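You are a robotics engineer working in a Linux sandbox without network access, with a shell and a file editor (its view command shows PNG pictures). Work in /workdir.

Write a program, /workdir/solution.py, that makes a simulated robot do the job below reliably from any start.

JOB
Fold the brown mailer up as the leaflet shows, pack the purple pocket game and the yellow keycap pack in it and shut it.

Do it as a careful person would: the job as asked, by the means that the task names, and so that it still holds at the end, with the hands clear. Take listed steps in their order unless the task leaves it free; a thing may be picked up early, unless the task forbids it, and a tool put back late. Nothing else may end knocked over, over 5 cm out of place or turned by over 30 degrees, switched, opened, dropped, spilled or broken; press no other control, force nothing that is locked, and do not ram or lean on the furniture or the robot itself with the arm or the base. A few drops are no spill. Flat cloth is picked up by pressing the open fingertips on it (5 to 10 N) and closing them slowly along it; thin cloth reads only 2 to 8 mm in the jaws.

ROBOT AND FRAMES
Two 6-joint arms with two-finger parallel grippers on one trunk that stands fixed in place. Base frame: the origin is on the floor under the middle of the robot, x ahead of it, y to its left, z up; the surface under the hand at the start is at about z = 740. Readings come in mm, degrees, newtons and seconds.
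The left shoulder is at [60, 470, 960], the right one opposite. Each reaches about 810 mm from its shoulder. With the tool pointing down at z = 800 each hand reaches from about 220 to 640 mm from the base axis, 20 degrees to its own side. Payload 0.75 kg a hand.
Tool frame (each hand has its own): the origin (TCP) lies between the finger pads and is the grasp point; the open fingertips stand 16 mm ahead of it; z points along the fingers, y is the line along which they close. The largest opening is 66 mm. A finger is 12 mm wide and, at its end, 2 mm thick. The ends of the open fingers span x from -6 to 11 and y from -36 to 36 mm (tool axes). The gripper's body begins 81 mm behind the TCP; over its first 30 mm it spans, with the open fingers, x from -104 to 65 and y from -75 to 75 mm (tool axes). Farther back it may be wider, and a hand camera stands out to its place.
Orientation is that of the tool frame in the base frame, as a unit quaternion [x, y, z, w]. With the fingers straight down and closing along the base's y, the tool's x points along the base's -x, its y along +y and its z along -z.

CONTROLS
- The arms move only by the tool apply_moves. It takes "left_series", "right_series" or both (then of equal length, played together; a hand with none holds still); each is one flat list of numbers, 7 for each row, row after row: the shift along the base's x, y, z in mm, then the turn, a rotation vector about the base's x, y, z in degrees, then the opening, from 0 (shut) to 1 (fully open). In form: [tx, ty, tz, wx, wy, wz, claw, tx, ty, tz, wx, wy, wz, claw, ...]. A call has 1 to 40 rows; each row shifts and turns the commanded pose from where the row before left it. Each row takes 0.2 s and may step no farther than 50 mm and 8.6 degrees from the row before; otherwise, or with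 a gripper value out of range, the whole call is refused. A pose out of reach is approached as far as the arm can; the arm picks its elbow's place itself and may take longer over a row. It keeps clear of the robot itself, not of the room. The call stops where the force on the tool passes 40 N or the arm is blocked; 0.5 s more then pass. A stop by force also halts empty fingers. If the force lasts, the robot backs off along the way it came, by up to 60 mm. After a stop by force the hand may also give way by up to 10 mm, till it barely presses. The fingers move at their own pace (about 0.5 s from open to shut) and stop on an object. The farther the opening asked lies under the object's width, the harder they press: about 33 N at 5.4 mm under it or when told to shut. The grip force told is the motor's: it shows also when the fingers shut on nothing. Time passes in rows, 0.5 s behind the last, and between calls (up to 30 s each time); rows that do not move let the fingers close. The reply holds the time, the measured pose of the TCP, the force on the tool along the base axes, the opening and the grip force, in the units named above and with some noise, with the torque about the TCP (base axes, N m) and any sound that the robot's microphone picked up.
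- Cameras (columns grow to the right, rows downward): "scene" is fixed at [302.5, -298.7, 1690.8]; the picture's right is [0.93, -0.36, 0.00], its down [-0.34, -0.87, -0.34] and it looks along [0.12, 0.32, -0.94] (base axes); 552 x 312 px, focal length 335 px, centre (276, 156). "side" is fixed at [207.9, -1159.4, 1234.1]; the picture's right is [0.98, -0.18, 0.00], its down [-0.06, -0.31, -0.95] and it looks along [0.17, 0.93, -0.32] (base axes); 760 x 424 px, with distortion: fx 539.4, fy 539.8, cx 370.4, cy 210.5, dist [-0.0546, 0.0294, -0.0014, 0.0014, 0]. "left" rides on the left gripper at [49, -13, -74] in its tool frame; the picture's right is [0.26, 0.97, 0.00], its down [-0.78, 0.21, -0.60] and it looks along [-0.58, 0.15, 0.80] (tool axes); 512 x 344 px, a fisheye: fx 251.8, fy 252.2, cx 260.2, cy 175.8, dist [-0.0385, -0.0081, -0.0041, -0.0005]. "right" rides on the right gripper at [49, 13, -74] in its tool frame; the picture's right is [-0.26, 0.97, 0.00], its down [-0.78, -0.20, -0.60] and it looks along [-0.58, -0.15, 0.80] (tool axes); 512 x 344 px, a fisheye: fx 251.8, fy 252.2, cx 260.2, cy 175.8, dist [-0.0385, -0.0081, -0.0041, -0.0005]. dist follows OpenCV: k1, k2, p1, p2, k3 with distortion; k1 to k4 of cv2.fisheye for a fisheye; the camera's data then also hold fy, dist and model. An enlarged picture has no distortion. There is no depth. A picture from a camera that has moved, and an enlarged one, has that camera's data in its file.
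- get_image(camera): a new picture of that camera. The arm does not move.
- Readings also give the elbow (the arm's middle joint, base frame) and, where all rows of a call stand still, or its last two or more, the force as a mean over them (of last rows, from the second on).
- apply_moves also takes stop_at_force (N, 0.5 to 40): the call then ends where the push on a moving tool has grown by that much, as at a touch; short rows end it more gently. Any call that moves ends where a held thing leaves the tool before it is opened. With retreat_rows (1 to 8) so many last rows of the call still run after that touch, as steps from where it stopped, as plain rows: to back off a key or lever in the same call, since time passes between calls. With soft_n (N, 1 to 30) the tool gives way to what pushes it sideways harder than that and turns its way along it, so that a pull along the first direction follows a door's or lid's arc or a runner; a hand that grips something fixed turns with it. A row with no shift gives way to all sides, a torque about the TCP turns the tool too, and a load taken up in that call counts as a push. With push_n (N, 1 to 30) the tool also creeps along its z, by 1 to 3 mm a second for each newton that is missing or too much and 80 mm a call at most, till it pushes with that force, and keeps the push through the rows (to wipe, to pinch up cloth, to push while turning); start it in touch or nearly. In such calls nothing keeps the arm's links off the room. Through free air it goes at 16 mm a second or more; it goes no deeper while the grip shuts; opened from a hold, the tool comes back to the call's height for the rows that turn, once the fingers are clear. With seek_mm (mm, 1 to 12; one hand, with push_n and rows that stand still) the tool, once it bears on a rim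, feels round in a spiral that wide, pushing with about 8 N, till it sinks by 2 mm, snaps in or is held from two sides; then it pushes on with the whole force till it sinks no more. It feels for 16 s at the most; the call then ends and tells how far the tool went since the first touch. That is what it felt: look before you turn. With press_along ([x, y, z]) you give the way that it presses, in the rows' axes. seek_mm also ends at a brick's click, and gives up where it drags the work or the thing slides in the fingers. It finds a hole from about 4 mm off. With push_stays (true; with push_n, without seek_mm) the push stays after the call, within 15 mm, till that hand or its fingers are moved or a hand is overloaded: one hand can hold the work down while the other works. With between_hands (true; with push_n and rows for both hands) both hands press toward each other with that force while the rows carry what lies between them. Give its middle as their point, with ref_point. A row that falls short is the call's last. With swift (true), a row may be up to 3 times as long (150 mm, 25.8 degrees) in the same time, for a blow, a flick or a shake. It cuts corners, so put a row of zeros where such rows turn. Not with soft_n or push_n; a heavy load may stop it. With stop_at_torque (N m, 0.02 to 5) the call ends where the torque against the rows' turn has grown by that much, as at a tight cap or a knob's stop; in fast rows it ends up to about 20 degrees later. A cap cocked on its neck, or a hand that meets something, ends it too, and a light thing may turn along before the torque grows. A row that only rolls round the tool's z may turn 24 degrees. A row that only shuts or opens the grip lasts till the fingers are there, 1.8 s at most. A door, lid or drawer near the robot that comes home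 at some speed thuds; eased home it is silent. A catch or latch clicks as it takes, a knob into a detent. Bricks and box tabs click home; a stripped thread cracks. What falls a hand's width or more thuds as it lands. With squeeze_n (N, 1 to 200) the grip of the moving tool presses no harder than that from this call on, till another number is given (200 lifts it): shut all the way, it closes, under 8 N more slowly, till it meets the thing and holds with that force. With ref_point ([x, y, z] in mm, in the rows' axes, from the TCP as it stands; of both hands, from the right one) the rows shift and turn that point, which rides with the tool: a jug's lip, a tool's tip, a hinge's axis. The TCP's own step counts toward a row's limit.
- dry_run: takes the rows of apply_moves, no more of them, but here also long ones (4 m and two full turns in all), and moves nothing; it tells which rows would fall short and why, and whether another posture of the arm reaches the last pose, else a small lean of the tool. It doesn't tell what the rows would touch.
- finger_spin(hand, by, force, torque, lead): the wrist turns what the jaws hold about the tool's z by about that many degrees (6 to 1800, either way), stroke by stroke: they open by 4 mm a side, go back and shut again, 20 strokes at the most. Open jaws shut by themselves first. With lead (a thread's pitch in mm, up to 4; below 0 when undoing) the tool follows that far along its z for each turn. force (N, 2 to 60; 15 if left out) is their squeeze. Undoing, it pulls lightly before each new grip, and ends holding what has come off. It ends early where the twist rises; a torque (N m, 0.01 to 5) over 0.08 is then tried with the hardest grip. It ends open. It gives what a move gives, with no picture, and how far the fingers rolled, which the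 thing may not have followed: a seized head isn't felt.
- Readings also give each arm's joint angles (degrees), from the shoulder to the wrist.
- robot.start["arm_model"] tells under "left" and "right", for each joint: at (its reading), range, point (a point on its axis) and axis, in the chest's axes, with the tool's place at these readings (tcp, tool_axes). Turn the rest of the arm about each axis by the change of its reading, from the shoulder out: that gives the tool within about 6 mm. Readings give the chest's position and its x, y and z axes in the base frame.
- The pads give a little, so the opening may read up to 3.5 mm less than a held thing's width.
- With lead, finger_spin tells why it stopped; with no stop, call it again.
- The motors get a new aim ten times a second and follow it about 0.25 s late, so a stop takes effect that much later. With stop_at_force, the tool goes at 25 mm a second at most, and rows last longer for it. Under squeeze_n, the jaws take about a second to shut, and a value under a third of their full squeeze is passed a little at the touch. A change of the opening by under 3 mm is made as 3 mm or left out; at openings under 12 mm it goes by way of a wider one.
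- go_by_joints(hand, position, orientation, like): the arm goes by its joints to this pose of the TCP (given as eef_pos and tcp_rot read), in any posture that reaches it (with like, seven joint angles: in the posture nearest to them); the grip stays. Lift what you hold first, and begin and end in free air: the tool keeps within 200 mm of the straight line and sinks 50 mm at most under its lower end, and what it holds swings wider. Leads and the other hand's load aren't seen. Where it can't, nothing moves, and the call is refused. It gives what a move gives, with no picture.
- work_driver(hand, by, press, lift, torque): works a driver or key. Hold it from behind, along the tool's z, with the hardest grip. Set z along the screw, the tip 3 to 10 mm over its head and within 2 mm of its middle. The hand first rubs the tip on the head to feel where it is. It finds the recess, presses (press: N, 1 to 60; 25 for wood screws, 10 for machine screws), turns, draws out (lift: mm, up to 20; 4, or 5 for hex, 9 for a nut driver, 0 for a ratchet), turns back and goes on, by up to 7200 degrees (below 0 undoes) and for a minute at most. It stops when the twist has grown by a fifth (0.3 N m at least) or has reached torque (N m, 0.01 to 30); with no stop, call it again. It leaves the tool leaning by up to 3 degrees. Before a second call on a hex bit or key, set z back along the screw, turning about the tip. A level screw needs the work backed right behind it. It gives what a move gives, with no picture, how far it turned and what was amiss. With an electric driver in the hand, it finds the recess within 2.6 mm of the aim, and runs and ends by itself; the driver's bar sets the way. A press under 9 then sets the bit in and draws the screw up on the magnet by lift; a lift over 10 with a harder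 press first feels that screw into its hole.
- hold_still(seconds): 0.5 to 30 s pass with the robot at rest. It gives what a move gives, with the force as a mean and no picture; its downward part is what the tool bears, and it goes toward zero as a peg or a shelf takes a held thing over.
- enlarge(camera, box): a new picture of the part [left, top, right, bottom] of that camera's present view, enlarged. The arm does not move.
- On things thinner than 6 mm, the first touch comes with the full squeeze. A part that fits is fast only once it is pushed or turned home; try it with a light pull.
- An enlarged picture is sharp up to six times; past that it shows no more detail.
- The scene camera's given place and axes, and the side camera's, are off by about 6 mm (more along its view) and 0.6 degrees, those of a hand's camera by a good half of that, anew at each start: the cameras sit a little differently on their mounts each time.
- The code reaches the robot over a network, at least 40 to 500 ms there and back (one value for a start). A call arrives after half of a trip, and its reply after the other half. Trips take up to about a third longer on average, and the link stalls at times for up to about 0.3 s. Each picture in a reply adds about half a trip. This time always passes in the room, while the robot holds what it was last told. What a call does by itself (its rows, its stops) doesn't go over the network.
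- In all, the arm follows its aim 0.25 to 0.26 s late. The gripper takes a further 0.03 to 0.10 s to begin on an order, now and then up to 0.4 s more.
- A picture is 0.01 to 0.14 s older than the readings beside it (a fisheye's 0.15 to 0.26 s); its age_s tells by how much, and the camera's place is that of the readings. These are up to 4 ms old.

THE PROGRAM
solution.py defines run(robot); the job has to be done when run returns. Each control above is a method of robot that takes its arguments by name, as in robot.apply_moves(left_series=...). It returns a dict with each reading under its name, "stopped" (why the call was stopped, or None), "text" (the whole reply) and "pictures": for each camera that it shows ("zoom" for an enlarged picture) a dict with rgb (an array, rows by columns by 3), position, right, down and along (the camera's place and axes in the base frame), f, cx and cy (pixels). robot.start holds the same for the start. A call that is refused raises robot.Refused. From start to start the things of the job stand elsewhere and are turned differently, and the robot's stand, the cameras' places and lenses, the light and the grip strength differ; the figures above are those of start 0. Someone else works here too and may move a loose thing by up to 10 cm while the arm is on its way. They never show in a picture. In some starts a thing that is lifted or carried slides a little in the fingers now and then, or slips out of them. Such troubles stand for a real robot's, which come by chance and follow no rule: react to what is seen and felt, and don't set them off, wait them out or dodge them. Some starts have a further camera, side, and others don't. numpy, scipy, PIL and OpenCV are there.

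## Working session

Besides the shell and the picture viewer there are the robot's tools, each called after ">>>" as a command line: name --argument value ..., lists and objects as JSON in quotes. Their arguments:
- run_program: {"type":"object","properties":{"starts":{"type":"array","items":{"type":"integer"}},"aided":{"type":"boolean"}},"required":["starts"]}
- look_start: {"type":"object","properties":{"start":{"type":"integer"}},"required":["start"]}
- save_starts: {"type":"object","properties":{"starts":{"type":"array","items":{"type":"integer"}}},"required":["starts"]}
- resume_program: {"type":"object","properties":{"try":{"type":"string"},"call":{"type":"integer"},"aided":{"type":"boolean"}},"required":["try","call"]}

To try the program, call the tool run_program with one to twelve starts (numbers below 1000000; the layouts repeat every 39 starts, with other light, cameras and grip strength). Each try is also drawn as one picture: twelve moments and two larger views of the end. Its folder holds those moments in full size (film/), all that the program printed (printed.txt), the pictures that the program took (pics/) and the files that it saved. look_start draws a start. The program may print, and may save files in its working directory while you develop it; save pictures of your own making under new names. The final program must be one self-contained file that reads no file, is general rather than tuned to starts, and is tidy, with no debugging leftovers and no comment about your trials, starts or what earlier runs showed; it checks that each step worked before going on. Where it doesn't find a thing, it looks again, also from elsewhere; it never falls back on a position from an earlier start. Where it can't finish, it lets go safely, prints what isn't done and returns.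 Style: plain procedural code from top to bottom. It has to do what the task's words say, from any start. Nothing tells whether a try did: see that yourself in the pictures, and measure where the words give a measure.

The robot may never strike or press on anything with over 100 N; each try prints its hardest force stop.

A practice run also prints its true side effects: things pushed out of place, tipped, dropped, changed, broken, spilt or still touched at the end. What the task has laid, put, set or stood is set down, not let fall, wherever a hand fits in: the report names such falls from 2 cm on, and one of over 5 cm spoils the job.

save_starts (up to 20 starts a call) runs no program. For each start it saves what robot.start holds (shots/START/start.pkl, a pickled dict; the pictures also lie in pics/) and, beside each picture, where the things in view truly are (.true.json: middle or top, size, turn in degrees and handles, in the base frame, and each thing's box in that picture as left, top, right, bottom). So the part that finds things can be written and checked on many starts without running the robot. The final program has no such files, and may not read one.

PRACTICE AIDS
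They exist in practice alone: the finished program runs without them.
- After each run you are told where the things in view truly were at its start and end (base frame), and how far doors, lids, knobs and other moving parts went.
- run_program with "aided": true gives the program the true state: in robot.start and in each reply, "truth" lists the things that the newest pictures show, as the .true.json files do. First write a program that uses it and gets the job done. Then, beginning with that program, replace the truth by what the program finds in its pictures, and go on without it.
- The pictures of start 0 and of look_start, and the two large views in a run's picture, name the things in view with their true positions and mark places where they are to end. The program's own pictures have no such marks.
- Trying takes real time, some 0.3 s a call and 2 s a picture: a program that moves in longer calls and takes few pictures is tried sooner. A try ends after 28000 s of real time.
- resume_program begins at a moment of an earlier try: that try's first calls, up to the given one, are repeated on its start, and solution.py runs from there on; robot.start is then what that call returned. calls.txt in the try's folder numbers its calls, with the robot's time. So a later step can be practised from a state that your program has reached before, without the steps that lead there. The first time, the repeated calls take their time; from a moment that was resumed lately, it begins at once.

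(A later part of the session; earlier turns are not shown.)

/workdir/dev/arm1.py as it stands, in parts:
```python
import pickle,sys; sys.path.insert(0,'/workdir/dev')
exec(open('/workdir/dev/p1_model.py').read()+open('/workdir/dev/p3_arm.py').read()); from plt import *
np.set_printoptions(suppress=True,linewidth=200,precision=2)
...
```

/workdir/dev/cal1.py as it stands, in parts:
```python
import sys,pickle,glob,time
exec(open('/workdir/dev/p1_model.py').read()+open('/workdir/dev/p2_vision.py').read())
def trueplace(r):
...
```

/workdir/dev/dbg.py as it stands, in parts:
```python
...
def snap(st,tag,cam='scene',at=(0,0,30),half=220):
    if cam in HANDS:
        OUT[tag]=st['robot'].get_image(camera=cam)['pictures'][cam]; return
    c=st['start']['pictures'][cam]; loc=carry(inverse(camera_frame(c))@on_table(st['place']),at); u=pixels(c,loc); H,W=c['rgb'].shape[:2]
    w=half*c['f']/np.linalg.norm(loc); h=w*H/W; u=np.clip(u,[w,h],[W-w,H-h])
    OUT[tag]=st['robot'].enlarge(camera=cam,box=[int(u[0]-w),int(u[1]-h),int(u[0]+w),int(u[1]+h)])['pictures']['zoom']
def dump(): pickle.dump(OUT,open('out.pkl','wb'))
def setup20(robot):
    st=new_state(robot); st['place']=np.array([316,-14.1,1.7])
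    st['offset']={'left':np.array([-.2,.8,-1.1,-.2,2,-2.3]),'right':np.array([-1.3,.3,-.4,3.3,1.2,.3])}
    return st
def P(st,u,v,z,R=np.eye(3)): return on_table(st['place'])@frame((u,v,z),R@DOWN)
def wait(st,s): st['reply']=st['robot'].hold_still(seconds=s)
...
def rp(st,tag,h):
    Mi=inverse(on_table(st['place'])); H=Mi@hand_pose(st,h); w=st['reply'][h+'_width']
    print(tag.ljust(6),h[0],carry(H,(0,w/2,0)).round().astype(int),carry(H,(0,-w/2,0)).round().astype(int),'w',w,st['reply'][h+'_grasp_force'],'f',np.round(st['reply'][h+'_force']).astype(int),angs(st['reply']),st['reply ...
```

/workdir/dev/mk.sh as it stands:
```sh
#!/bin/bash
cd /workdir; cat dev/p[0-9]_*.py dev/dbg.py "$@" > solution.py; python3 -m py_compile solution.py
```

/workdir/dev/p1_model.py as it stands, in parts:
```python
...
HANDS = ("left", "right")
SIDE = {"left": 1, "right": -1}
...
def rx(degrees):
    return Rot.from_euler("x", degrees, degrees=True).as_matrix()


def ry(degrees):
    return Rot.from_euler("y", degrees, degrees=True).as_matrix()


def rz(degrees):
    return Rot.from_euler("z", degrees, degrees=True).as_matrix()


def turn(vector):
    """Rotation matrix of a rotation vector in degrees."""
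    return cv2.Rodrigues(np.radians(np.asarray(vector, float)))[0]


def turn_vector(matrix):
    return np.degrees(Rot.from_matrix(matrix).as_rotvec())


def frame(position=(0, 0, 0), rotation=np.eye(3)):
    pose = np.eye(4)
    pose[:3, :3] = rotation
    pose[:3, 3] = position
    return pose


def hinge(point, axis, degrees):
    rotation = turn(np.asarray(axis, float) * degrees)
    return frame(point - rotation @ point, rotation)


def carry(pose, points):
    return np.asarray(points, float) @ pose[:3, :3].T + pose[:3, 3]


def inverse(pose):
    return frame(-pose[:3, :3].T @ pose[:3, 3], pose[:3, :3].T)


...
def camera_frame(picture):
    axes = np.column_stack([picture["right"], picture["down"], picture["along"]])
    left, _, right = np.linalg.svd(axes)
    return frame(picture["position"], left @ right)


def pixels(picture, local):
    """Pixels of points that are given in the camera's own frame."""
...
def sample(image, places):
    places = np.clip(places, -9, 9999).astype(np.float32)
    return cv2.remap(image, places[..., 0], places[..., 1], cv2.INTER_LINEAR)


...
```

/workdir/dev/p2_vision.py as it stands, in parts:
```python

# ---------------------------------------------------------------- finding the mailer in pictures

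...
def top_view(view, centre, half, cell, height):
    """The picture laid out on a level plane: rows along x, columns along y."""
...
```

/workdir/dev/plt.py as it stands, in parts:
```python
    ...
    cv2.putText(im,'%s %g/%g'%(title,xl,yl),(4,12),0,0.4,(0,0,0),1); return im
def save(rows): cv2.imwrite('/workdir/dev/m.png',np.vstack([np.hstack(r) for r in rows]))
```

```bash
cd /workdir; cp dev/p3_arm.py dev/old_p3.py; cat > dev/p3_arm.py <<'E'


# ---------------------------------------------------------------- the arms
# A hand's pose is that of its fingertips; "true" joint angles are the readings plus their offsets.

JOINTS = [0, 1, 3, 4, 5, 6]
FRICTION = np.array([0.17, 1.0, 0.38, 0.17, 0.2, 0.21])     # degrees by which a joint trails its aim
STIFFNESS = np.array([43, 265, 227, 78, 37, 10.4])          # N m per radian
TIP = frame((0, 0, 16))
DOWN = np.diag([-1.0, 1.0, -1.0])
WIDEST = 66.0


def new_state(robot):
    start = robot.start
    state = {"robot": robot, "reply": start, "start": start, "folds": {}}
    for key in ("chain", "offset", "mount", "opening", "command", "doubt", "weight", "last"):
        state[key] = {}
    chest = frame(start["chest position"], np.array(start["chest axes"]).T)
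    for hand in HANDS:
        model = start["arm_model"][hand]
        axes = np.array(model["axis"])[JOINTS]
        left, _, right = np.linalg.svd(np.array(model["tool_axes"]).T)
        state["chain"][hand] = {
            "at": np.array(model["at"])[JOINTS], "range": np.array(model["range"])[JOINTS],
            "points": carry(chest, np.array(model["point"])[JOINTS]),
            "axes": axes / np.linalg.norm(axes, axis=1, keepdims=True) @ chest[:3, :3].T,
            "tip": chest @ frame(model["tcp"], left @ right) @ TIP}
        state["offset"][hand] = np.zeros(6)
        state["mount"][hand] = np.zeros(6)
        state["opening"][hand] = WIDEST
        state["weight"][hand] = 1.0
        guess_command(state, hand)
    return state


def forward(chain, angles):
    """Pose of the fingertips, its change per radian of each joint, and the places of the joints."""
    pose, points, axes = np.eye(4), [], []
    for point, axis, angle in zip(chain["points"], chain["axes"], angles - chain["at"]):
        points.append(pose[:3, :3] @ point + pose[:3, 3])
        axes.append(pose[:3, :3] @ axis)
        pose = pose @ hinge(point, axis, angle)
    pose = pose @ chain["tip"]
    axes, points = np.array(axes), np.array(points)
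    return pose, np.vstack([np.cross(axes, pose[:3, 3] - points).T, axes.T]), points


def sag(chain, angles):
    """Degrees by which the arm's weight pulls each joint off its aim."""
    pose, jacobian, points = forward(chain, angles)
    levers = np.tile(27.0 * pose[:3, 2], (6, 1))
    levers[:2] += 1.02 * (points[2] - points[:2])
    levers[:3] += 0.8 * (points[4] - points[:3])
    return np.degrees((jacobian[3:].T * np.cross(levers, [0, 0, -9.81e-3])).sum(1) / STIFFNESS)


def solve_joints(chain, goal, angles):
    """Joint angles for a pose; out of reach the hand leans rather than fall short."""
    weights = np.array([1, 1, 1, 60, 60, 60.0])
    low, high = chain["range"][:, 0] + 4, chain["range"][:, 1] - 4
    low[2] = 26
    angles = np.clip(angles, low, high)
    for _ in range(25):
        pose, jacobian, _ = forward(chain, angles)
        miss = weights * np.r_[goal[:3, 3] - pose[:3, 3], cv2.Rodrigues(goal[:3, :3] @ pose[:3, :3].T)[0][:, 0]]
        slope = jacobian * weights[:, None]
        for _ in range(2):
            step = np.degrees(np.linalg.solve(slope.T @ slope + 4.0 * np.eye(6), slope.T @ miss))
            slope[:, ((angles <= low) & (step < 0)) | ((angles >= high) & (step > 0))] = 0
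        angles = np.clip(angles + step * min(1, 15 / (np.abs(step).max() + 1e-9)), low, high)
        if np.abs(step).max() < 0.01:
            break
    return angles


def read_joints(state, hand):
    return np.array(state["reply"][hand + "_joint angles"], float)[JOINTS]


def hand_pose(state, hand):
    """Where the fingertips truly are."""
    return forward(state["chain"][hand], read_joints(state, hand) + state["offset"][hand])[0]


def guess_command(state, hand):
    """Takes the commanded pose, which no reading tells, to be the one that holds the arm where it is."""
    chain, angles = state["chain"][hand], read_joints(state, hand)
    state["command"][hand] = forward(chain, angles - state["weight"][hand] * sag(chain, angles))[0] @ inverse(TIP)
    state["doubt"][hand] = np.diag(np.array([4, 4, 5, 0.7, 0.7, 0.7, 0.15]) ** 2)
    state["last"][hand] = None


def learn_command(state, hand, expected, trusted):
    """Kalman step for the commanded pose and the arm's weight, from where a free move has ended."""
    chain, angles = state["chain"][hand], read_joints(state, hand)
    pose, jacobian, _ = forward(chain, angles)
    effect = np.zeros((6, 6))
    effect[:3, :3] = np.eye(3)
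    effect[3:, 3:] = np.radians(pose[:3, :3])
    effect[:3, 3:] = np.cross(effect[3:, 3:].T, pose[:3, :3] @ TIP[:3, 3]).T
    slope = np.column_stack([np.degrees(np.linalg.pinv(jacobian) @ effect), sag(chain, angles)])
    noise = np.array([0.12, 0.14, 0.14, 0.2, 0.2, 0.2]) * np.where(trusted, 1, 20)
    noise[[3, 5]] /= max(abs(np.sin(np.radians(angles[4]))), 0.01)
    doubt = state["doubt"][hand] + np.diag(np.array([0.1, 0.1, 0.1, 0.02, 0.02, 0.02, 0]) ** 2)
    spread = slope @ doubt @ slope.T + np.diag(noise ** 2)
    miss = angles - expected
    surprise = miss @ np.linalg.solve(spread, miss) / 15
    gain = doubt @ slope.T @ np.linalg.inv(spread + max(surprise - 1, 0) * np.diag(noise ** 2))
    change, command = gain @ miss, state["command"][hand]
    state["doubt"][hand] = (np.eye(7) - gain @ slope) @ doubt
    state["command"][hand] = frame(command[:3, 3] + change[:3], command[:3, :3] @ turn(change[3:6]))
    state["weight"][hand] += change[6]


def between(start, goal, count):
    spin = turn_vector(goal[:3, :3] @ start[:3, :3].T)
    return [frame(start[:3, 3] + (goal[:3, 3] - start[:3, 3]) * k / count, turn(spin * k / count) @ start[:3, :3])
            for k in range(1, count + 1)]


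def rows_needed(start, goal, step):
    spin = np.linalg.norm(turn_vector(goal[:3, :3] @ start[:3, :3].T))
    return int(max(1, np.ceil(np.linalg.norm(goal[:3, 3] - start[:3, 3]) / step), np.ceil(spin / min(7, step / 2 + 1))))


def row(pose, opening=0.0, force=(0, 0, 0)):
    """A fingertip pose with the opening and the force that the tips are to put on what they touch."""
    return pose, float(opening), np.array(force, float)


def plan_aims(state, hand, path):
    """Joint aims for the rows: each leads its joint by its friction, its weight and the force wanted."""
    chain, offset = state["chain"][hand], state["offset"][hand]
    angles = read_joints(state, hand)
    lead, aims = np.zeros(6), []
    for pose, _, force in path:
        wanted = solve_joints(chain, pose, angles + offset) - offset
        lead = np.clip(lead + 6 * (wanted - angles), -FRICTION, FRICTION)
        angles = wanted
        load = np.degrees(forward(chain, angles + offset)[1][:3].T @ force / 1000 / STIFFNESS)
        rest = angles + load - state["weight"][hand] * sag(chain, angles)
        aims.append(rest + lead)
    return aims + [aims[-1], aims[-1], rest], angles, np.abs(lead) > 0.99 * FRICTION


def follow(state, paths, touching=(), **options):
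    """Plays rows for one hand or both; a hand in touching may be held up by what it touches."""
    count = max(len(path) for path in paths.values())
    paths = {hand: list(path) + [path[-1]] * (count - len(path)) for hand, path in paths.items()}
    plans = {hand: plan_aims(state, hand, path) for hand, path in paths.items()}
    tools = {hand: [state["command"][hand]] + [forward(state["chain"][hand], aim)[0] @ inverse(TIP) for aim in plan[0]]
             for hand, plan in plans.items()}
    rows = {hand: [] for hand in paths}
    for k in range(count + 3):
        steps = {hand: np.r_[tool[k + 1][:3, 3] - tool[k][:3, 3],
                             turn_vector(tool[k + 1][:3, :3] @ tool[k][:3, :3].T)] for hand, tool in tools.items()}
        parts = int(max(max(np.linalg.norm(s[:3]) / 48, np.linalg.norm(s[3:]) / 8.3) for s in steps.values())) + 1
        for hand, step in steps.items():
            rows[hand] += [[*(step / parts), np.clip(paths[hand][min(k, count - 1)][1] / WIDEST, 0, 1)]] * parts
    for hand, path in paths.items():
        state["opening"][hand] = path[-1][1]
    for first in range(0, len(rows[hand]), 40):
        series = {hand + "_series": np.ravel(rows[hand][first:first + 40]).tolist() for hand in rows}
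        state["reply"] = state["robot"].apply_moves(**series, **options)
        if state["reply"]["stopped"]:
            for hand in HANDS:
                guess_command(state, hand)
            return False
    for hand, (_, wanted, moved) in plans.items():
        state["command"][hand] = tools[hand][-1]
        state["last"][hand] = paths[hand][-1]
        if hand not in touching and not paths[hand][-1][2].any():
            learn_command(state, hand, wanted, moved)
    return True


def route(state, hand, stops, step):
    """Rows from where the hand was last sent through the stops, step mm apart."""
    pose, opening, force = state["last"][hand] or row(hand_pose(state, hand), state["opening"][hand])
    path = []
    for goal, goal_opening, goal_force in stops:
        count = rows_needed(pose, goal, step)
        for k, between_pose in enumerate(between(pose, goal, count), 1):
            path.append((between_pose, goal_opening, force + (goal_force - force) * k / count))
        pose, force = goal, goal_force
    return path


def move(state, step=30, touching=(), **stops):
    return follow(state, {hand: route(state, hand, way, step) for hand, way in stops.items()}, touching)
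E
cat > dev/e7.py <<'E'
def run(robot):
    st=setup20(robot); rng=np.random.default_rng(1)
    def pose(h,x,y,z,a=0,b=0,c=0): return frame((x,SIDE[h]*y,z),rx(-SIDE[h]*a)@ry(b)@rz(SIDE[h]*c)@DOWN)
    lo=np.array([230,110,790,-10,-20,-60]); hi=np.array([400,260,900,45,25,60]); x=(lo+hi)/2
    for i in range(24):
        x=np.clip(x+rng.normal(size=6)*[1,.1,.03][i%3]*(hi-lo)*.4,lo,hi)
        T={h:pose(h,*x) for h in HANDS}
        move(st,[30,10,4][i%3],**{h:[row(T[h])] for h in HANDS})
        print(i,*[str((hand_pose(st,h)[:3,3]-T[h][:3,3]).round(1))+' %.1f w%.2f f%s'%(np.linalg.norm(turn_vector(hand_pose(st,h)[:3,:3]@T[h][:3,:3].T)),st['weight'][h],np.round(st['reply'][h+'_force']).astype(int)) for h in HANDS])
E
dev/mk.sh dev/e7.py
```

```text
(no output)
```

>>> run_program --starts '[20]'

```text
start 20: the program ran to its end; ended at 42 s after 24 calls; force stops 0; side effects: none; picture: runs/015_start20/film.png
truly, at the start (base frame, mm): brown mailer middle [316.0, -14.0, 741.0], turned -88.0 degrees; purple pocket game middle [437.0, 232.0, 748.0], turned 35.0 degrees; brown mailer inside top [320.0, -14.0, 743.0], turned -88.0 degrees; yellow keycap pack middle [402.0, -379.0, 748.0], turned -41.0 degrees; brown mailer left outer wall middle [313.0, 98.0, 741.0], turned to -0.0 degrees (shut 90.0, open 0.0); brown mailer left wall top middle [312.0, 130.0, 741.0], turned to 0.0 degrees (shut 90.0, open 0.0); brown mailer left inner wall middle [311.0, 161.0, 741.0], turned to 0.0 degrees (shut 90.0, open 0.0); brown mailer left back ear middle [392.0, 91.0, 741.0], turned to 0.0 degrees (shut 90.0, open 0.0); brown mailer right inner wall middle [321.0, -189.0, 741.0], turned to 0.0 degrees (shut 90.0, open 0.0); brown mailer left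 front ear middle [233.0, 86.0, 741.0], turned to -0.0 degrees (shut 90.0, open 0.0); brown mailer right wall top middle [320.0, -158.0, 741.0], turned to 0.0 degrees (shut 90.0, open 0.0); brown mailer right back ear middle [399.0, -115.0, 741.0], turned to 0.0 degrees (shut 90.0, open 0.0); brown mailer back wall middle [397.0, -12.0, 741.0], turned to -0.0 degrees (shut 90.0, open 0.0); brown mailer left lid wing middle [474.0, 83.0, 741.0], turned to 0.0 degrees (shut 90.0, open 0.0); brown mailer right outer wall middle [319.0, -126.0, 741.0], turned to -0.0 degrees (shut 90.0, open 0.0); brown mailer right lid wing middle [480.0, -102.0, 741.0], turned to 0.0 degrees (shut 90.0, open 0.0)
truly, at the end (base frame, mm): brown mailer middle [316.0, -14.0, 741.0], turned -88.0 degrees; purple pocket game middle [437.0, 232.0, 748.0], turned 35.0 degrees; brown mailer inside top [320.0, -14.0, 743.0], turned -88.0 degrees; yellow keycap pack middle [402.0, -379.0, 748.0], turned -41.0 degrees; brown mailer right inner wall middle [321.0, -189.0, 741.0], turned to 0.0 degrees (shut 90.0, open 0.0); brown mailer left inner wall middle [311.0, 161.0, 741.0], turned to 0.0 degrees (shut 90.0, open 0.0); brown mailer right wall top middle [320.0, -158.0, 741.0], turned to 0.0 degrees (shut 90.0, open 0.0); brown mailer left wall top middle [312.0, 130.0, 741.0], turned to 0.0 degrees (shut 90.0, open 0.0); brown mailer right outer wall middle [319.0, -126.0, 741.0], turned to -0.0 degrees (shut 90.0, open 0.0); brown mailer left outer wall middle [313.0, 98.0, 741.0], turned to -0.0 degrees (shut 90.0, open 0.0); brown mailer right front ear middle [239.0, -119.0, 741.0], turned to -0.0 degrees (shut 90.0, open 0.0); brown mailer right back ear middle [399.0, -115.0, 741.0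], turned to 0.0 degrees (shut 90.0, open 0.0); brown mailer left front ear middle [233.0, 86.0, 741.0], turned to -0.0 degrees (shut 90.0, open 0.0); brown mailer left back ear middle [392.0, 91.0, 741.0], turned to 0.0 degrees (shut 90.0, open 0.0); brown mailer right lid wing middle [480.0, -102.0, 741.0], turned to 0.0 degrees (shut 90.0, open 0.0); brown mailer front wall middle [235.0, -17.0, 741.0], turned to 0.0 degrees (shut 90.0, open 0.0)
truly, parts that move: brown mailer left outer wall turns from 90 (shut) to 0 (open) degrees: -0 at the start, -0 to -0 on the way, -0 at the end; brown mailer left wall top turns from 90 (shut) to 0 (open) degrees: 0 at the start, 0 to 0 on the way, 0 at the end; brown mailer left inner wall turns from 90 (shut) to 0 (open) degrees: 0 at the start, 0 to 0 on the way, 0 at the end; brown mailer left back ear turns from 90 (shut) to 0 (open) degrees: 0 at the start, 0 to 0 on the way, 0 at the end; brown mailer right inner wall turns from 90 (shut) to 0 (open) degrees: 0 at the start, 0 to 0 on the way, 0 at the end; brown mailer left front ear turns from 90 (shut) to 0 (open) degrees: -0 at the start, -0 to -0 on the way, -0 at the end; brown mailer right wall top turns from 90 (shut) to 0 (open) degrees: 0 at the start, 0 to 0 on the way, 0 at the end; brown mailer right back ear turns from 90 (shut) to 0 (open) degrees: 0 at the start, 0 to 0 on the way, 0 at the end
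0 [ 0.7  1.4 -3.1] 0.8 w1.06 f[-2  3 -1] [-1.2 -1.5 -1.4] 0.4 w1.03 f[-4 -3 -2]
1 [ 0.6 -0.2  0.1] 0.3 w1.05 f[ 0 -1 -1] [ 0.1  0.3 -1.9] 0.2 w1.04 f[3 3 1]
2 [-0.3 -0.3 -1.3] 0.3 w1.05 f[ 1  0 -2] [ 0.2  0.2 -0.9] 0.2 w1.04 f[-1  0 -1]
3 [-0.6 -1.5  1.5] 0.3 w1.09 f[ 0  0 -1] [ 0.2  2.2 -0.6] 0.0 w1.11 f[ 5  5 -1]
4 [-0.9  0.8  0.1] 0.2 w1.07 f[ 0 -1 -1] [ 0.1  0.7 -0.3] 0.3 w1.08 f[4 3 0]
5 [-0.3  0.2 -1.2] 0.2 w1.07 f[ 4 -4 -1] [0.4 0.7 0.5] 0.3 w1.05 f[-4 -4 -1]
6 [-0.6 -0.1  1.9] 0.2 w1.08 f[-1  1 -1] [ 0.3  0.3 -1. ] 0.3 w1.07 f[2 5 0]
7 [-0.5  0.8  0.4] 0.1 w1.08 f[ 0 -1  0] [ 0.7  0.2 -0.4] 0.1 w1.08 f[ 0  0 -1]
8 [-0.3 -0.6  0.4] 0.3 w1.06 f[ 0 -1  0] [ 0.1 -0.1  0.9] 0.2 w1.08 f[ 2  2 -1]
9 [ 0.8 -1.5  0.5] 0.1 w1.07 f[ 1 -2  0] [-0.3  0.6  1.6] 0.2 w1.09 f[2 5 0]
10 [-0.7 -1.2  0.7] 0.2 w1.08 f[ 0 -1  0] [-0.9 -0.3  1.4] 0.2 w1.08 f[-1 -2 -2]
11 [-0.6 -0.4 -0.1] 0.2 w1.05 f[-1 -3 -1] [-1.   0.1  1.3] 0.2 w1.07 f[-1 -3 -2]
12 [-0.3 -0.3  0.9] 0.5 w0.97 f[0 0 0] [-1.5  1.2 -1. ] 0.1 w0.99 f[-1 -2 -1]
13 [-1.9  0.6 -2.2] 0.4 w0.97 f[-2  1 -2] [-0.2  0.9  0.3] 0.1 w0.98 f[0 2 0]
14 [-0.4 -0.6  1. ] 0.2 w0.97 f[ 0  1 -1] [-0.4  0.5  0.3] 0.1 w0.97 f[-1  0  1]
15 [-1.6 -0.5 -0.9] 0.2 w0.98 f[-1  0 -1] [-0.1 -0.3  0.5] 0.3 w0.99 f[-1 -2 -2]
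16 [ 0.5 -1.1  0.1] 0.3 w0.96 f[ 1 -2  0] [ 0.1 -0.2  0.2] 0.2 w0.98 f[2 4 1]
17 [ 0.2 -0.6 -0.2] 0.3 w0.95 f[ 0  0 -2] [ 1.2 -0.2  0.1] 0.2 w0.98 f[2 2 0]
18 [ 0.4 -0.9  1.4] 0.3 w0.93 f[1 0 0] [-0.6 -1.  -0. ] 0.3 w0.99 f[-2 -2 -1]
19 [ 0.1 -0.3  0.4] 0.2 w0.93 f[-2  1 -2] [ 1.4 -1.1 -1.1] 0.1 w0.98 f[ 1  1 -3]
20 [-0.  -0.2 -1. ] 0.1 w0.93 f[0 0 0] [ 0.8 -0.1  0.8] 0.2 w0.97 f[ 1 -1  0]
21 [0.7 0.6 1.5] 0.4 w0.92 f[2 0 0] [ 2.2  0.6 -0.4] 0.2 w0.96 f[ 1  0 -2]
22 [-1.7  0.5 -0.5] 0.1 w0.93 f[-2  1 -1] [ 1.6 -0.1  0.7] 0.2 w0.96 f[1 1 0]
23 [-0.4 -0.4 -0.3] 0.1 w0.93 f[-1  1 -2] [-0.2 -0.1  0.6] 0.4 w0.96 f[ 0  1 -2]
```

```bash
cd /workdir
cat >> dev/dbg.py <<'E'
def hook(st,h,u,c,e,amax=30,w0=60):
    s=SIDE[h]; robot=st['robot']
    def A(v,z,a,w,F=(0,0,0),w2=None): return row(P(st,u,s*v,z,rx(s*a))@frame((0,s*w/2,0)),w if w2 is None else w2,F)
    v=e+4.5-w0
    move(st,**{h:[A(v,30,-1.9,w0)]}); move(st,5,**{h:[A(v,10,-1.9,w0)]})
    move(st,3,HANDS,**{h:[A(v,2,-1.9,w0),A(v,2,-1.9,w0,(0,0,-12))]})
    follow(st,{h:[A(v,2,-1.9,w0,(0,0,-12),w0-20)]*4},HANDS,squeeze_n=5); rp(st,'shut',h)
    w=st['reply'][h+'_width']; v=v+(w0-w)/2
    follow(st,{h:[A(v,2,a,w,(0,0,-8),w0-25) for a in np.linspace(-1.9,amax,10)[1:]]},HANDS); rp(st,'hook',h)
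    follow(st,{h:[A(v,2,amax,w,(0,0,0),66),A(v,8,amax,w,(0,0,0),66),A(v,25,amax,w,(0,0,0),66)]},HANDS,squeeze_n=200); rp(st,'open',h)
E
cat > dev/e6.py <<'E'
def run(robot):
    st=setup20(robot); p=lambda *a: P(st,*a)
    try:
        move(st,left=[row(p(0,420,260))],right=[row(p(0,-420,260))]); robot.get_image(camera='scene')
        RL=rx(-25)
        move(st,left=[row(p(76,55,30,RL))]); move(st,5,left=[row(p(76,55,10,RL))])
        move(st,3,HANDS,left=[row(p(76,55,2,RL)),row(p(76,55,2,RL),0,(0,0,-15))]); rp(st,'hold','left')
        h='right'; hook(st,h,76,80,127.7,35)
        def B(r,psi,a,w=50): return row(p(76,-80-r*np.cos(np.radians(psi)),1.5+r*np.sin(np.radians(psi)),rx(a))@frame((0,w/2,0)),w)
        def way(*k,n=8): return [B(*x) for a,b in zip(k,k[1:]) for x in np.linspace(a,b,n+1)[1:]]
        move(st,20,right=[B(70,30,0),B(62,12,50)]); move(st,4,right=[B(56,1.5,50)]); rp(st,'low',h)
        follow(st,{h:way((56,1.5,50),(43,3,50),n=5)},HANDS); rp(st,'in',h)
        follow(st,{h:way((43,3,50),(38,35,50),(32,60,40))},HANDS); rp(st,'60',h)
        follow(st,{h:way((32,60,40),(38,15,55))},HANDS); rp(st,'back',h)
        follow(st,{h:way((38,15,55),(32,60,40),(32,90,20))},HANDS); rp(st,'90',h)
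        follow(st,{h:way((32,90,20),(36,30,50))},HANDS); rp(st,'back',h)
        follow(st,{h:way((36,30,50),(32,90,20),(32,120,10))},HANDS); rp(st,'120',h); snap(st,'a')
        follow(st,{h:way((32,120,10),(34,45,40))},HANDS); rp(st,'back',h)
        wait(st,20); rp(st,'20s',h)
        follow(st,{h:way((34,45,40),(32,120,10))},HANDS); rp(st,'120',h)
        wait(st,20)
        follow(st,{h:way((32,120,10),(34,45,40))},HANDS); rp(st,'held',h)
        follow(st,{h:way((34,45,40),(32,120,10),(32,150,10))},HANDS); rp(st,'150',h)
        follow(st,{h:way((32,150,10),(34,55,30))},HANDS); rp(st,'back',h)
        wait(st,20); rp(st,'20s',h); rp(st,'L','left')
    finally: dump()
E
dev/mk.sh dev/e6.py
```

```text
(no output)
```

>>> run_program --starts '[20]' --aided true

```text
start 20: the program ran to its end; ended at 130 s after 28 calls; force stops 0; side effects: mailer back is still touched; picture: runs/016_start20/film.png
truly, at the start (base frame, mm): brown mailer middle [316.0, -14.0, 741.0], turned -88.0 degrees; purple pocket game middle [437.0, 232.0, 748.0], turned 35.0 degrees; brown mailer inside top [320.0, -14.0, 743.0], turned -88.0 degrees; yellow keycap pack middle [402.0, -379.0, 748.0], turned -41.0 degrees; brown mailer left outer wall middle [313.0, 98.0, 741.0], turned to -0.0 degrees (shut 90.0, open 0.0); brown mailer left wall top middle [312.0, 130.0, 741.0], turned to 0.0 degrees (shut 90.0, open 0.0); brown mailer left inner wall middle [311.0, 161.0, 741.0], turned to 0.0 degrees (shut 90.0, open 0.0); brown mailer left back ear middle [392.0, 91.0, 741.0], turned to 0.0 degrees (shut 90.0, open 0.0); brown mailer right inner wall middle [321.0, -189.0, 741.0], turned to 0.0 degrees (shut 90.0, open 0.0); brown mailer left front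 ear middle [233.0, 86.0, 741.0], turned to -0.0 degrees (shut 90.0, open 0.0); brown mailer right wall top middle [320.0, -158.0, 741.0], turned to 0.0 degrees (shut 90.0, open 0.0); brown mailer right back ear middle [399.0, -115.0, 741.0], turned to 0.0 degrees (shut 90.0, open 0.0); brown mailer back wall middle [397.0, -12.0, 741.0], turned to -0.0 degrees (shut 90.0, open 0.0); brown mailer left lid wing middle [474.0, 83.0, 741.0], turned to 0.0 degrees (shut 90.0, open 0.0); brown mailer right outer wall middle [319.0, -126.0, 741.0], turned to -0.0 degrees (shut 90.0, open 0.0); brown mailer right lid wing middle [480.0, -102.0, 741.0], turned to 0.0 degrees (shut 90.0, open 0.0)
truly, at the end (base frame, mm): brown mailer middle [316.0, -14.0, 742.0], turned -88.0 degrees; purple pocket game middle [437.0, 232.0, 748.0], turned 35.0 degrees; brown mailer inside top [320.0, -14.0, 743.0], turned -88.0 degrees; yellow keycap pack middle [402.0, -379.0, 748.0], turned -41.0 degrees; brown mailer right back ear middle [399.0, -94.0, 764.0], turned to 80.5 degrees (shut 90.0, open 0.0); brown mailer left back ear middle [391.0, 92.0, 742.0], turned to 0.1 degrees (shut 90.0, open 0.0); brown mailer back wall middle [397.0, -10.0, 741.0], turned to 0.0 degrees (shut 90.0, open 0.0); brown mailer left outer wall middle [311.0, 98.0, 742.0], turned to 0.0 degrees (shut 90.0, open 0.0); brown mailer left lid wing middle [473.0, 85.0, 742.0], turned to 0.1 degrees (shut 90.0, open 0.0); brown mailer right outer wall middle [320.0, -126.0, 742.0], turned to 0.0 degrees (shut 90.0, open 0.0); brown mailer right lid wing middle [480.0, -100.0, 742.0], turned to 0.2 degrees (shut 90.0, open 0.0); brown mailer lid middle [476.0, -7.0, 741.0], turned to 0.0 degrees (shut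 90.0, open 0.0); brown mailer right wall top middle [322.0, -157.0, 742.0], turned to -0.0 degrees (shut 90.0, open 0.0); brown mailer left wall top middle [310.0, 130.0, 742.0], turned to -0.0 degrees (shut 90.0, open 0.0); brown mailer right inner wall middle [323.0, -189.0, 742.0], turned to -0.0 degrees (shut 90.0, open 0.0); brown mailer left inner wall middle [309.0, 161.0, 742.0], turned to -0.0 degrees (shut 90.0, open 0.0)
truly, parts that move: brown mailer left outer wall turns from 90 (shut) to 0 (open) degrees: -0 at the start, -0 to -0 on the way, 0 at the end; brown mailer left wall top turns from 90 (shut) to 0 (open) degrees: 0 at the start, 0 to 0 on the way, -0 at the end; brown mailer left inner wall turns from 90 (shut) to 0 (open) degrees: 0 at the start, 0 to 0 on the way, -0 at the end; brown mailer left back ear turns from 90 (shut) to 0 (open) degrees: 0 at the start, 0 to 0.1 on the way, 0.1 at the end; brown mailer right inner wall turns from 90 (shut) to 0 (open) degrees: 0 at the start, 0 to 0 on the way, -0 at the end; brown mailer left front ear turns from 90 (shut) to 0 (open) degrees: -0 at the start, -0 to -0 on the way, -0 at the end; brown mailer right wall top turns from 90 (shut) to 0 (open) degrees: 0 at the start, 0 to 0 on the way, -0 at the end; brown mailer right back ear turns from 90 (shut) to 0 (open) degrees: 0 at the start, 0 to 147.9 on the way, 80.5 at the end
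hold   l [74 55  1] [74 55  1] w 0.0 17.2 f [ 2 -2 12] [16] [316 -14 742] 2.0 t0  
shut   r [ 75 -74   1] [  75 -128   -1] w 53.6 3.2 f [2 2 6] [16] [316 -14 742] 2.0 t0  
hook   r [ 77 -75   2] [  77 -117   29] w 49.8 3.5 f [ 4  9 10] [16] [316 -14 742] 2.0 t0 rbe:37 
open   r [ 76 -70  18] [  76 -124   55] w 65.7 0.0 f [ 6  8 -2] [16] [316 -14 742] 2.0 t0 rbe:14 
low    r [  77 -103   42] [  77 -134    3] w 49.8 0.1 f [-1 -1  0] [16] [316 -14 742] 2.0 t0 rbe:14 
in     r [ 77 -91  41] [  77 -123    3] w 49.8 0.0 f [ 2  0 -1] [16] [316 -14 742] 2.0 t0 rbe:14 
60     r [ 77 -59  57] [ 77 -97  25] w 50.2 0.2 f [ 4  1 -2] [16] [316 -14 742] 2.0 t0 rbe:55 
back   r [ 76 -89  51] [  76 -116   10] w 49.8 0.0 f [ 0 -1 -1] [16] [316 -14 742] 2.0 t0 rbe:26 
90     r [ 79 -34  50] [ 79 -81  33] w 50.0 0.3 f [-2 -2 -1] [16] [316 -14 742] 2.0 t0 rbe:88 
back   r [ 77 -80  58] [  77 -111   19] w 49.8 0.1 f [ 0  1 -1] [16] [316 -14 742] 2.0 t0 rbe:44 
120    r [ 78 -14  40] [ 78 -63  30] w 50.0 0.5 f [-2 -2  1] [16] [316 -14 742] 2.0 t0 rbe:118 
back   r [ 76 -68  57] [  77 -105   24] w 49.8 0.1 f [-2 -1 -1] [16] [316 -14 742] 2.0 t0 rbe:61 
20s    r [ 77 -67  58] [  77 -105   26] w 49.8 0.0 f [ 0  0 -1] [16] [316 -14 742] 2.0 t0 rbe:61 
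120    r [ 78 -14  40] [ 78 -63  30] w 50.0 0.6 f [2 2 0] [16] [316 -14 742] 2.0 t0 rbe:119 
held   r [ 77 -66  59] [  78 -103   26] w 49.8 0.1 f [ 1  2 -1] [16] [316 -14 742] 2.0 t0 rbe:70 
150    r [78 -1 29] [ 79 -50  19] w 50.0 0.0 f [2 3 1] [16] [316 -14 742] 2.0 t0 rbe:147 
back   r [ 77 -56  51] [ 76 -99  25] w 49.8 0.2 f [ 3  2 -2] [16] [316 -14 742] 2.0 t0 rbe:80 
20s    r [ 78 -56  53] [ 78 -98  27] w 49.8 0.1 f [ 0  0 -1] [16] [316 -14 742] 2.0 t0 rbe:80 
L      l [73 56  1] [73 56  1] w 0.0 17.7 f [ 0 -2 13] [16] [316 -14 742] 2.0 t0 rbe:80
```

```bash
cd /workdir
cat > dev/t.py <<'E'
import pickle,sys,json,glob
exec(open('/workdir/dev/p1_model.py').read()+open('/workdir/dev/p2_vision.py').read())
ims=[]
for s in range(39):
    S=pickle.load(open('/workdir/shots/%d/start.pkl'%s,'rb')); c=S['pictures']['scene']; v={'rgb':c['rgb'].astype(np.float32),'picture':c,'camera':camera_frame(c)}
    T=top_view(v,(400,0),550,5,743)[30:190][::-1,::-1].astype(np.uint8).copy()
    for x in (200,300,400,500,600): cv2.line(T,(0,int((795-x)/5)),(6,int((795-x)/5)),(255,0,0))
    cv2.line(T,(110,150),(110,160),(255,0,0))
    cv2.putText(T,str(s),(10,14),0,.5,(255,255,0),2); ims.append(T)
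ims+=[0*ims[0]]*3
cv2.imwrite('/workdir/dev/m.png',np.vstack([np.hstack(ims[i:i+7]) for i in range(0,42,7)])[:,:,::-1])
E
python3 dev/t.py
```

```text
(no output)
```

View /workdir/dev/m.png

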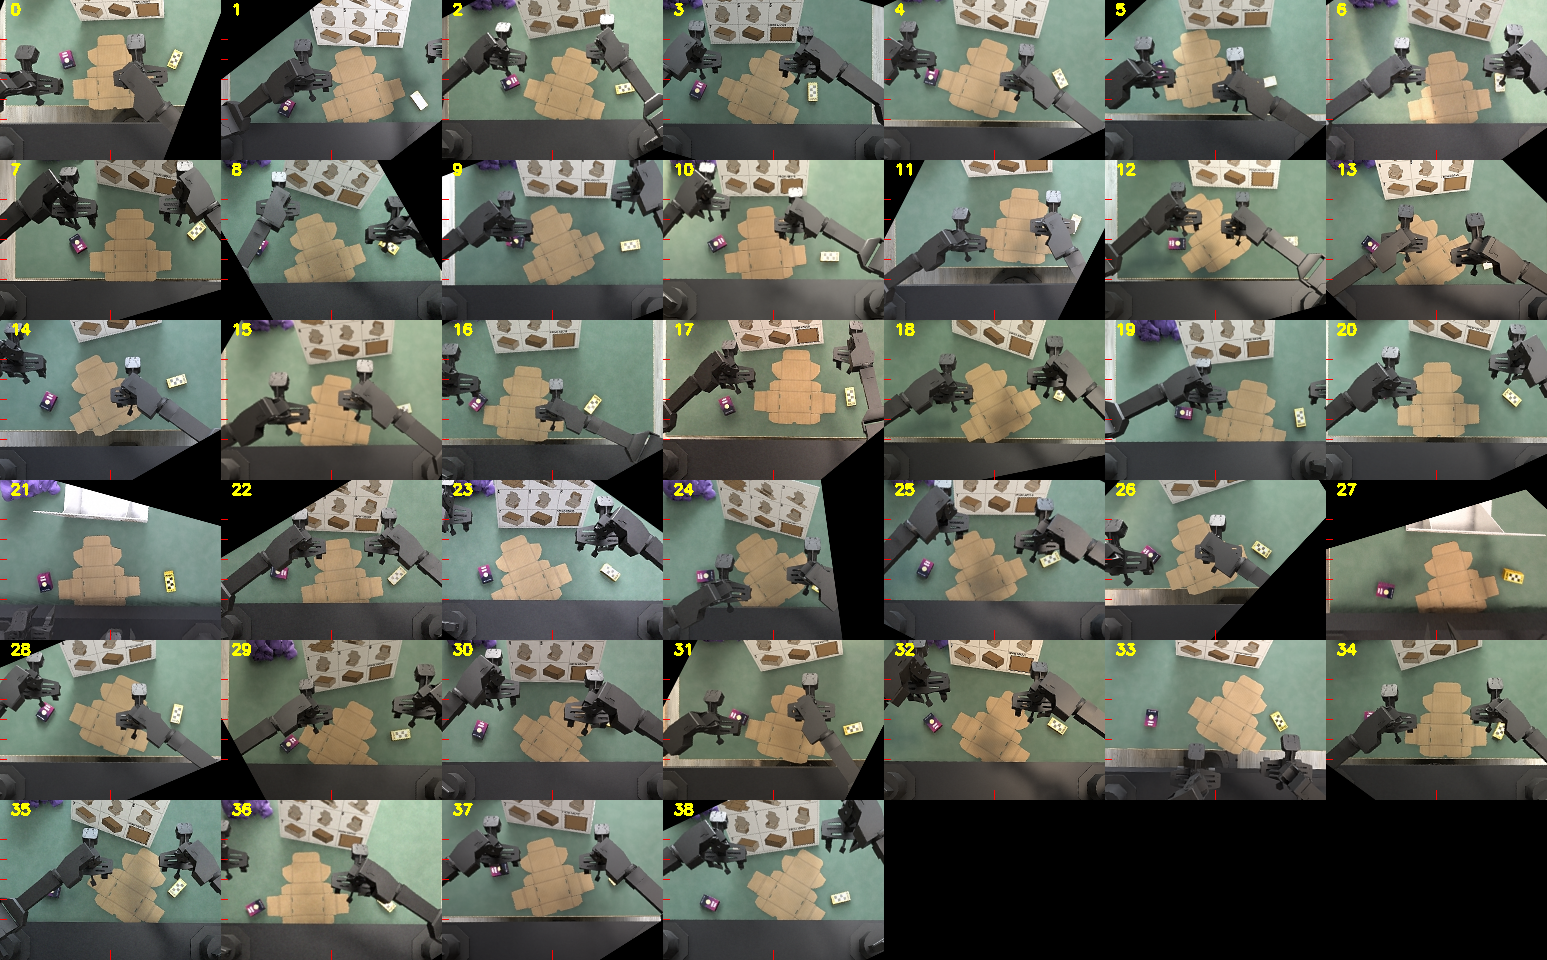

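```bash
cd /workdir; cat > dev/t.py <<'E'
import pickle,sys,json,glob
exec(open('/workdir/dev/p1_model.py').read()+open('/workdir/dev/p2_vision.py').read())
rows=[]
for z,x0,x1 in ((833,60,300),(740,100,800)):
  ims=[]
  for s in range(39):
    S=pickle.load(open('/workdir/shots/%d/start.pkl'%s,'rb')); c=S['pictures']['scene']
    xs,ys=np.meshgrid(np.arange(x1,x0,-1.0),np.linspace(260,-260,38),indexing='ij')
    sp=pixels(c,carry(inverse(camera_frame(c)),np.stack([xs,ys,0*xs+z],-1))); T=np.clip(sample(c['rgb'],sp)*1.3,0,255).astype(np.uint8)
    for x in range(100,800,50): cv2.line(T,(0,x1-x),(3+4*(x%100==0),x1-x),(255,0,0))
    if z==740:
        t=json.load(open('/workdir/shots/%d/pics/000_scene.true.json'%s)); t=t if isinstance(t,list) else t['things']; m=[x for x in t if x['name']=='brown mailer']
        if m: cv2.line(T,(10,int(x1-m[0]['centre'][0])),(30,int(x1-m[0]['centre'][0])),(0,0,255),2)
    cv2.putText(T,str(s),(10,14),0,.4,(255,255,0),1); cv2.putText(T,'%d'%c['position'][0],(2,28),0,.35,(255,255,0),1); ims.append(T)
  rows.append(np.hstack(ims))
cv2.imwrite('/workdir/dev/m.png',np.vstack(rows)[:,:,::-1])
E
python3 dev/t.py
```

```text
(no output)
```

View /workdir/dev/m.png

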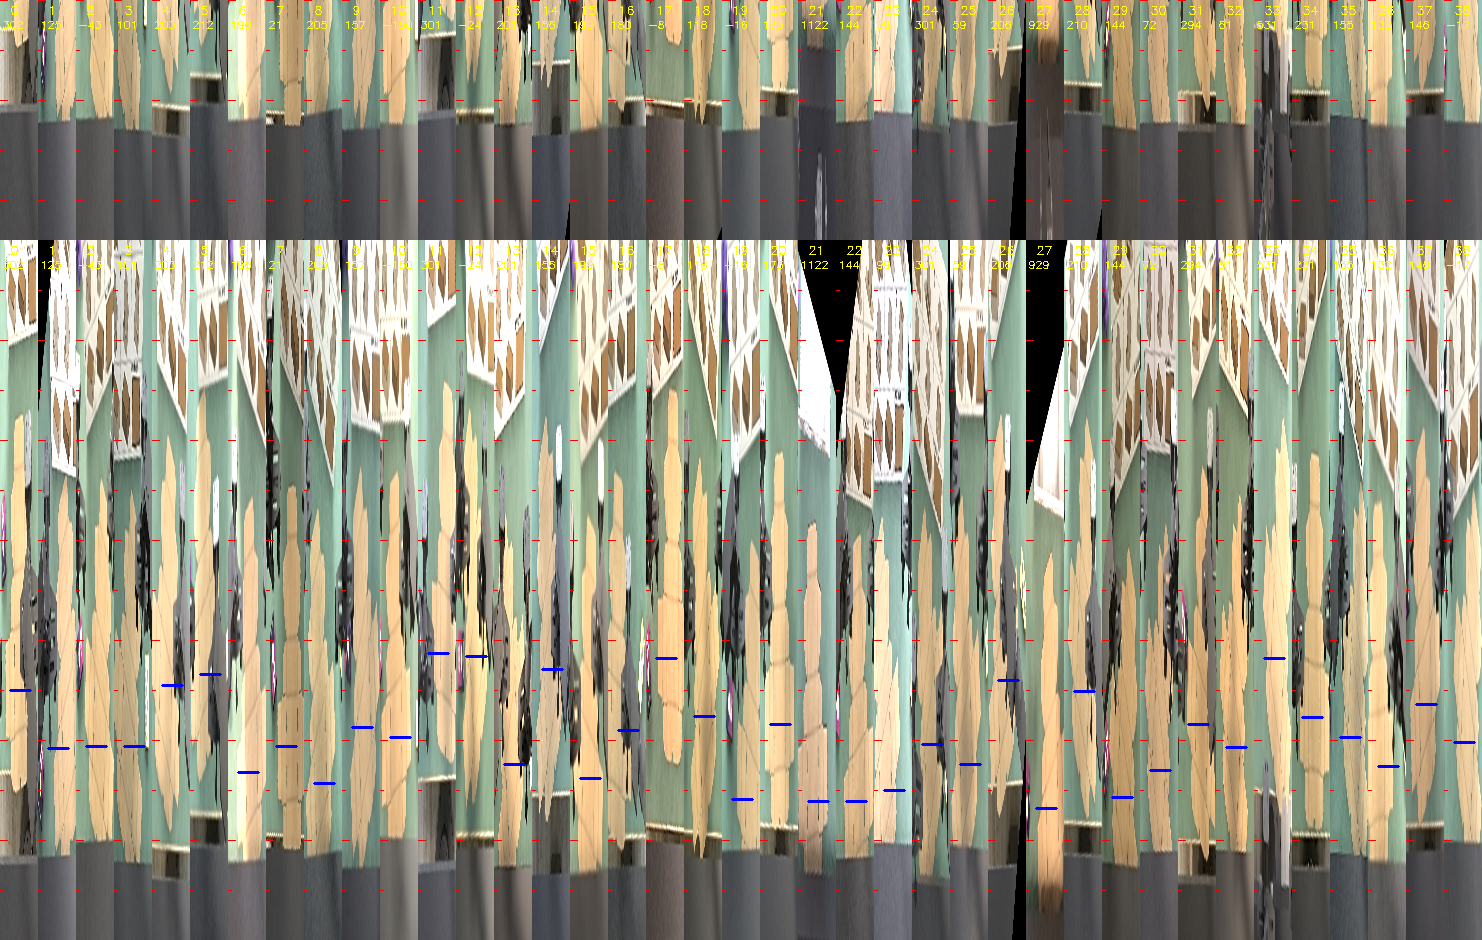

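```bash
cd /workdir
python3 - <<'E'
import pickle,glob
for d in sorted(glob.glob('/workdir/runs/00[3-5]*')):
    print(d,len(glob.glob(d+'/pics/*.png')),[p.split('/')[-1] for p in sorted(glob.glob(d+'/pics/*.png'))][:20])
E
```

```text
/workdir/runs/003_start10 10 ['000_left.png', '000_right.png', '000_scene.png', '000_side.png', '002_zoom.png', '003_zoom.png', '004_zoom.png', '005_zoom.png', '006_zoom.png', '007_zoom.png']
/workdir/runs/004_start10 12 ['000_left.png', '000_right.png', '000_scene.png', '000_side.png', '006_zoom.png', '007_right.png', '009_zoom.png', '010_right.png', '013_zoom.png', '014_right.png', '016_zoom.png', '017_right.png']
/workdir/runs/005_start10 10 ['000_left.png', '000_right.png', '000_scene.png', '000_side.png', '004_zoom.png', '006_zoom.png', '009_zoom.png', '011_left.png', '012_zoom.png', '013_side.png']
```

View /workdir/runs/016_start20/film.png

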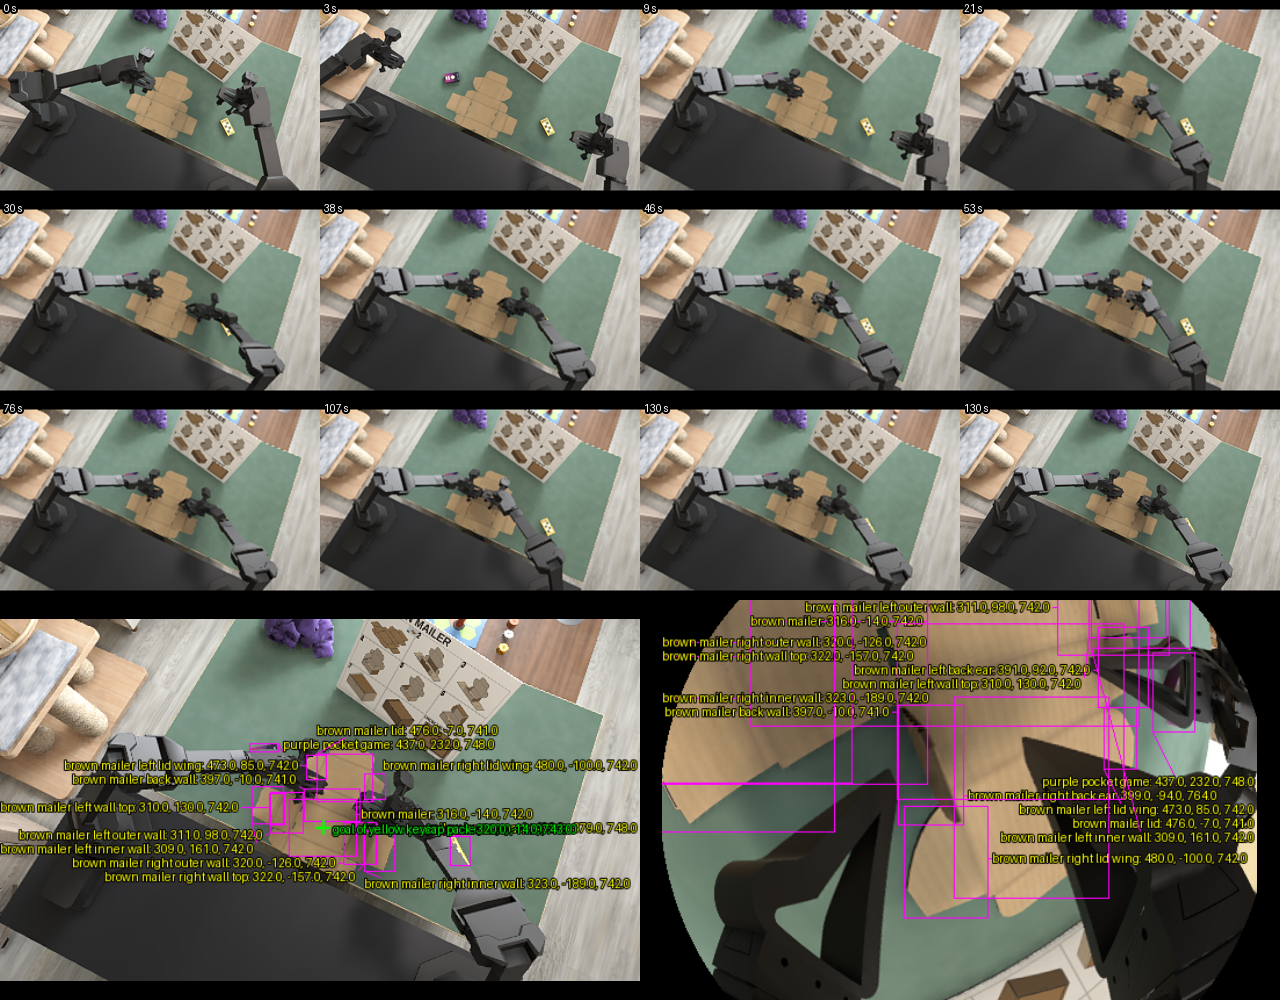

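```bash
cd /workdir; python3 - <<'E'
import cv2,numpy as np
ims=[cv2.resize(cv2.imread('runs/003_start10/pics/%03d_zoom.png'%i),(640,360)) for i in (2,3,4,5)]
cv2.imwrite('dev/m.png',np.vstack([np.hstack(ims[:2]),np.hstack(ims[2:])]))
E
cat runs/003_start10/solution.py | tail -15
```

```text
import numpy as np, pickle
def run(robot):
    r=robot.apply_moves(left_series=[0,30,0,0,0,0,1]*6,right_series=[0,-30,0,0,0,0,1]*6)
    print(r['text'])
    print(r.keys())
    out={}
    for name,cam,box in [('leaf','scene',[210,0,400,105]),('leaf1','scene',[215,15,305,65]),('leaf2','scene',[260,15,350,65]),('leaf3','scene',[215,55,305,105]),('leaf4','scene',[280,45,370,105]),('blank','scene',[170,100,390,224])]:
        r=robot.enlarge(camera=cam,box=box)
        out[name]=r['pictures']
        print(name,r['clock'] if 'clock' in r else None,{k:(v if k!='rgb' else v.shape) for k,v in r['pictures']['zoom'].items()})
    print(r['text'])
    pickle.dump(out,open('zoom.pkl','wb'))
```

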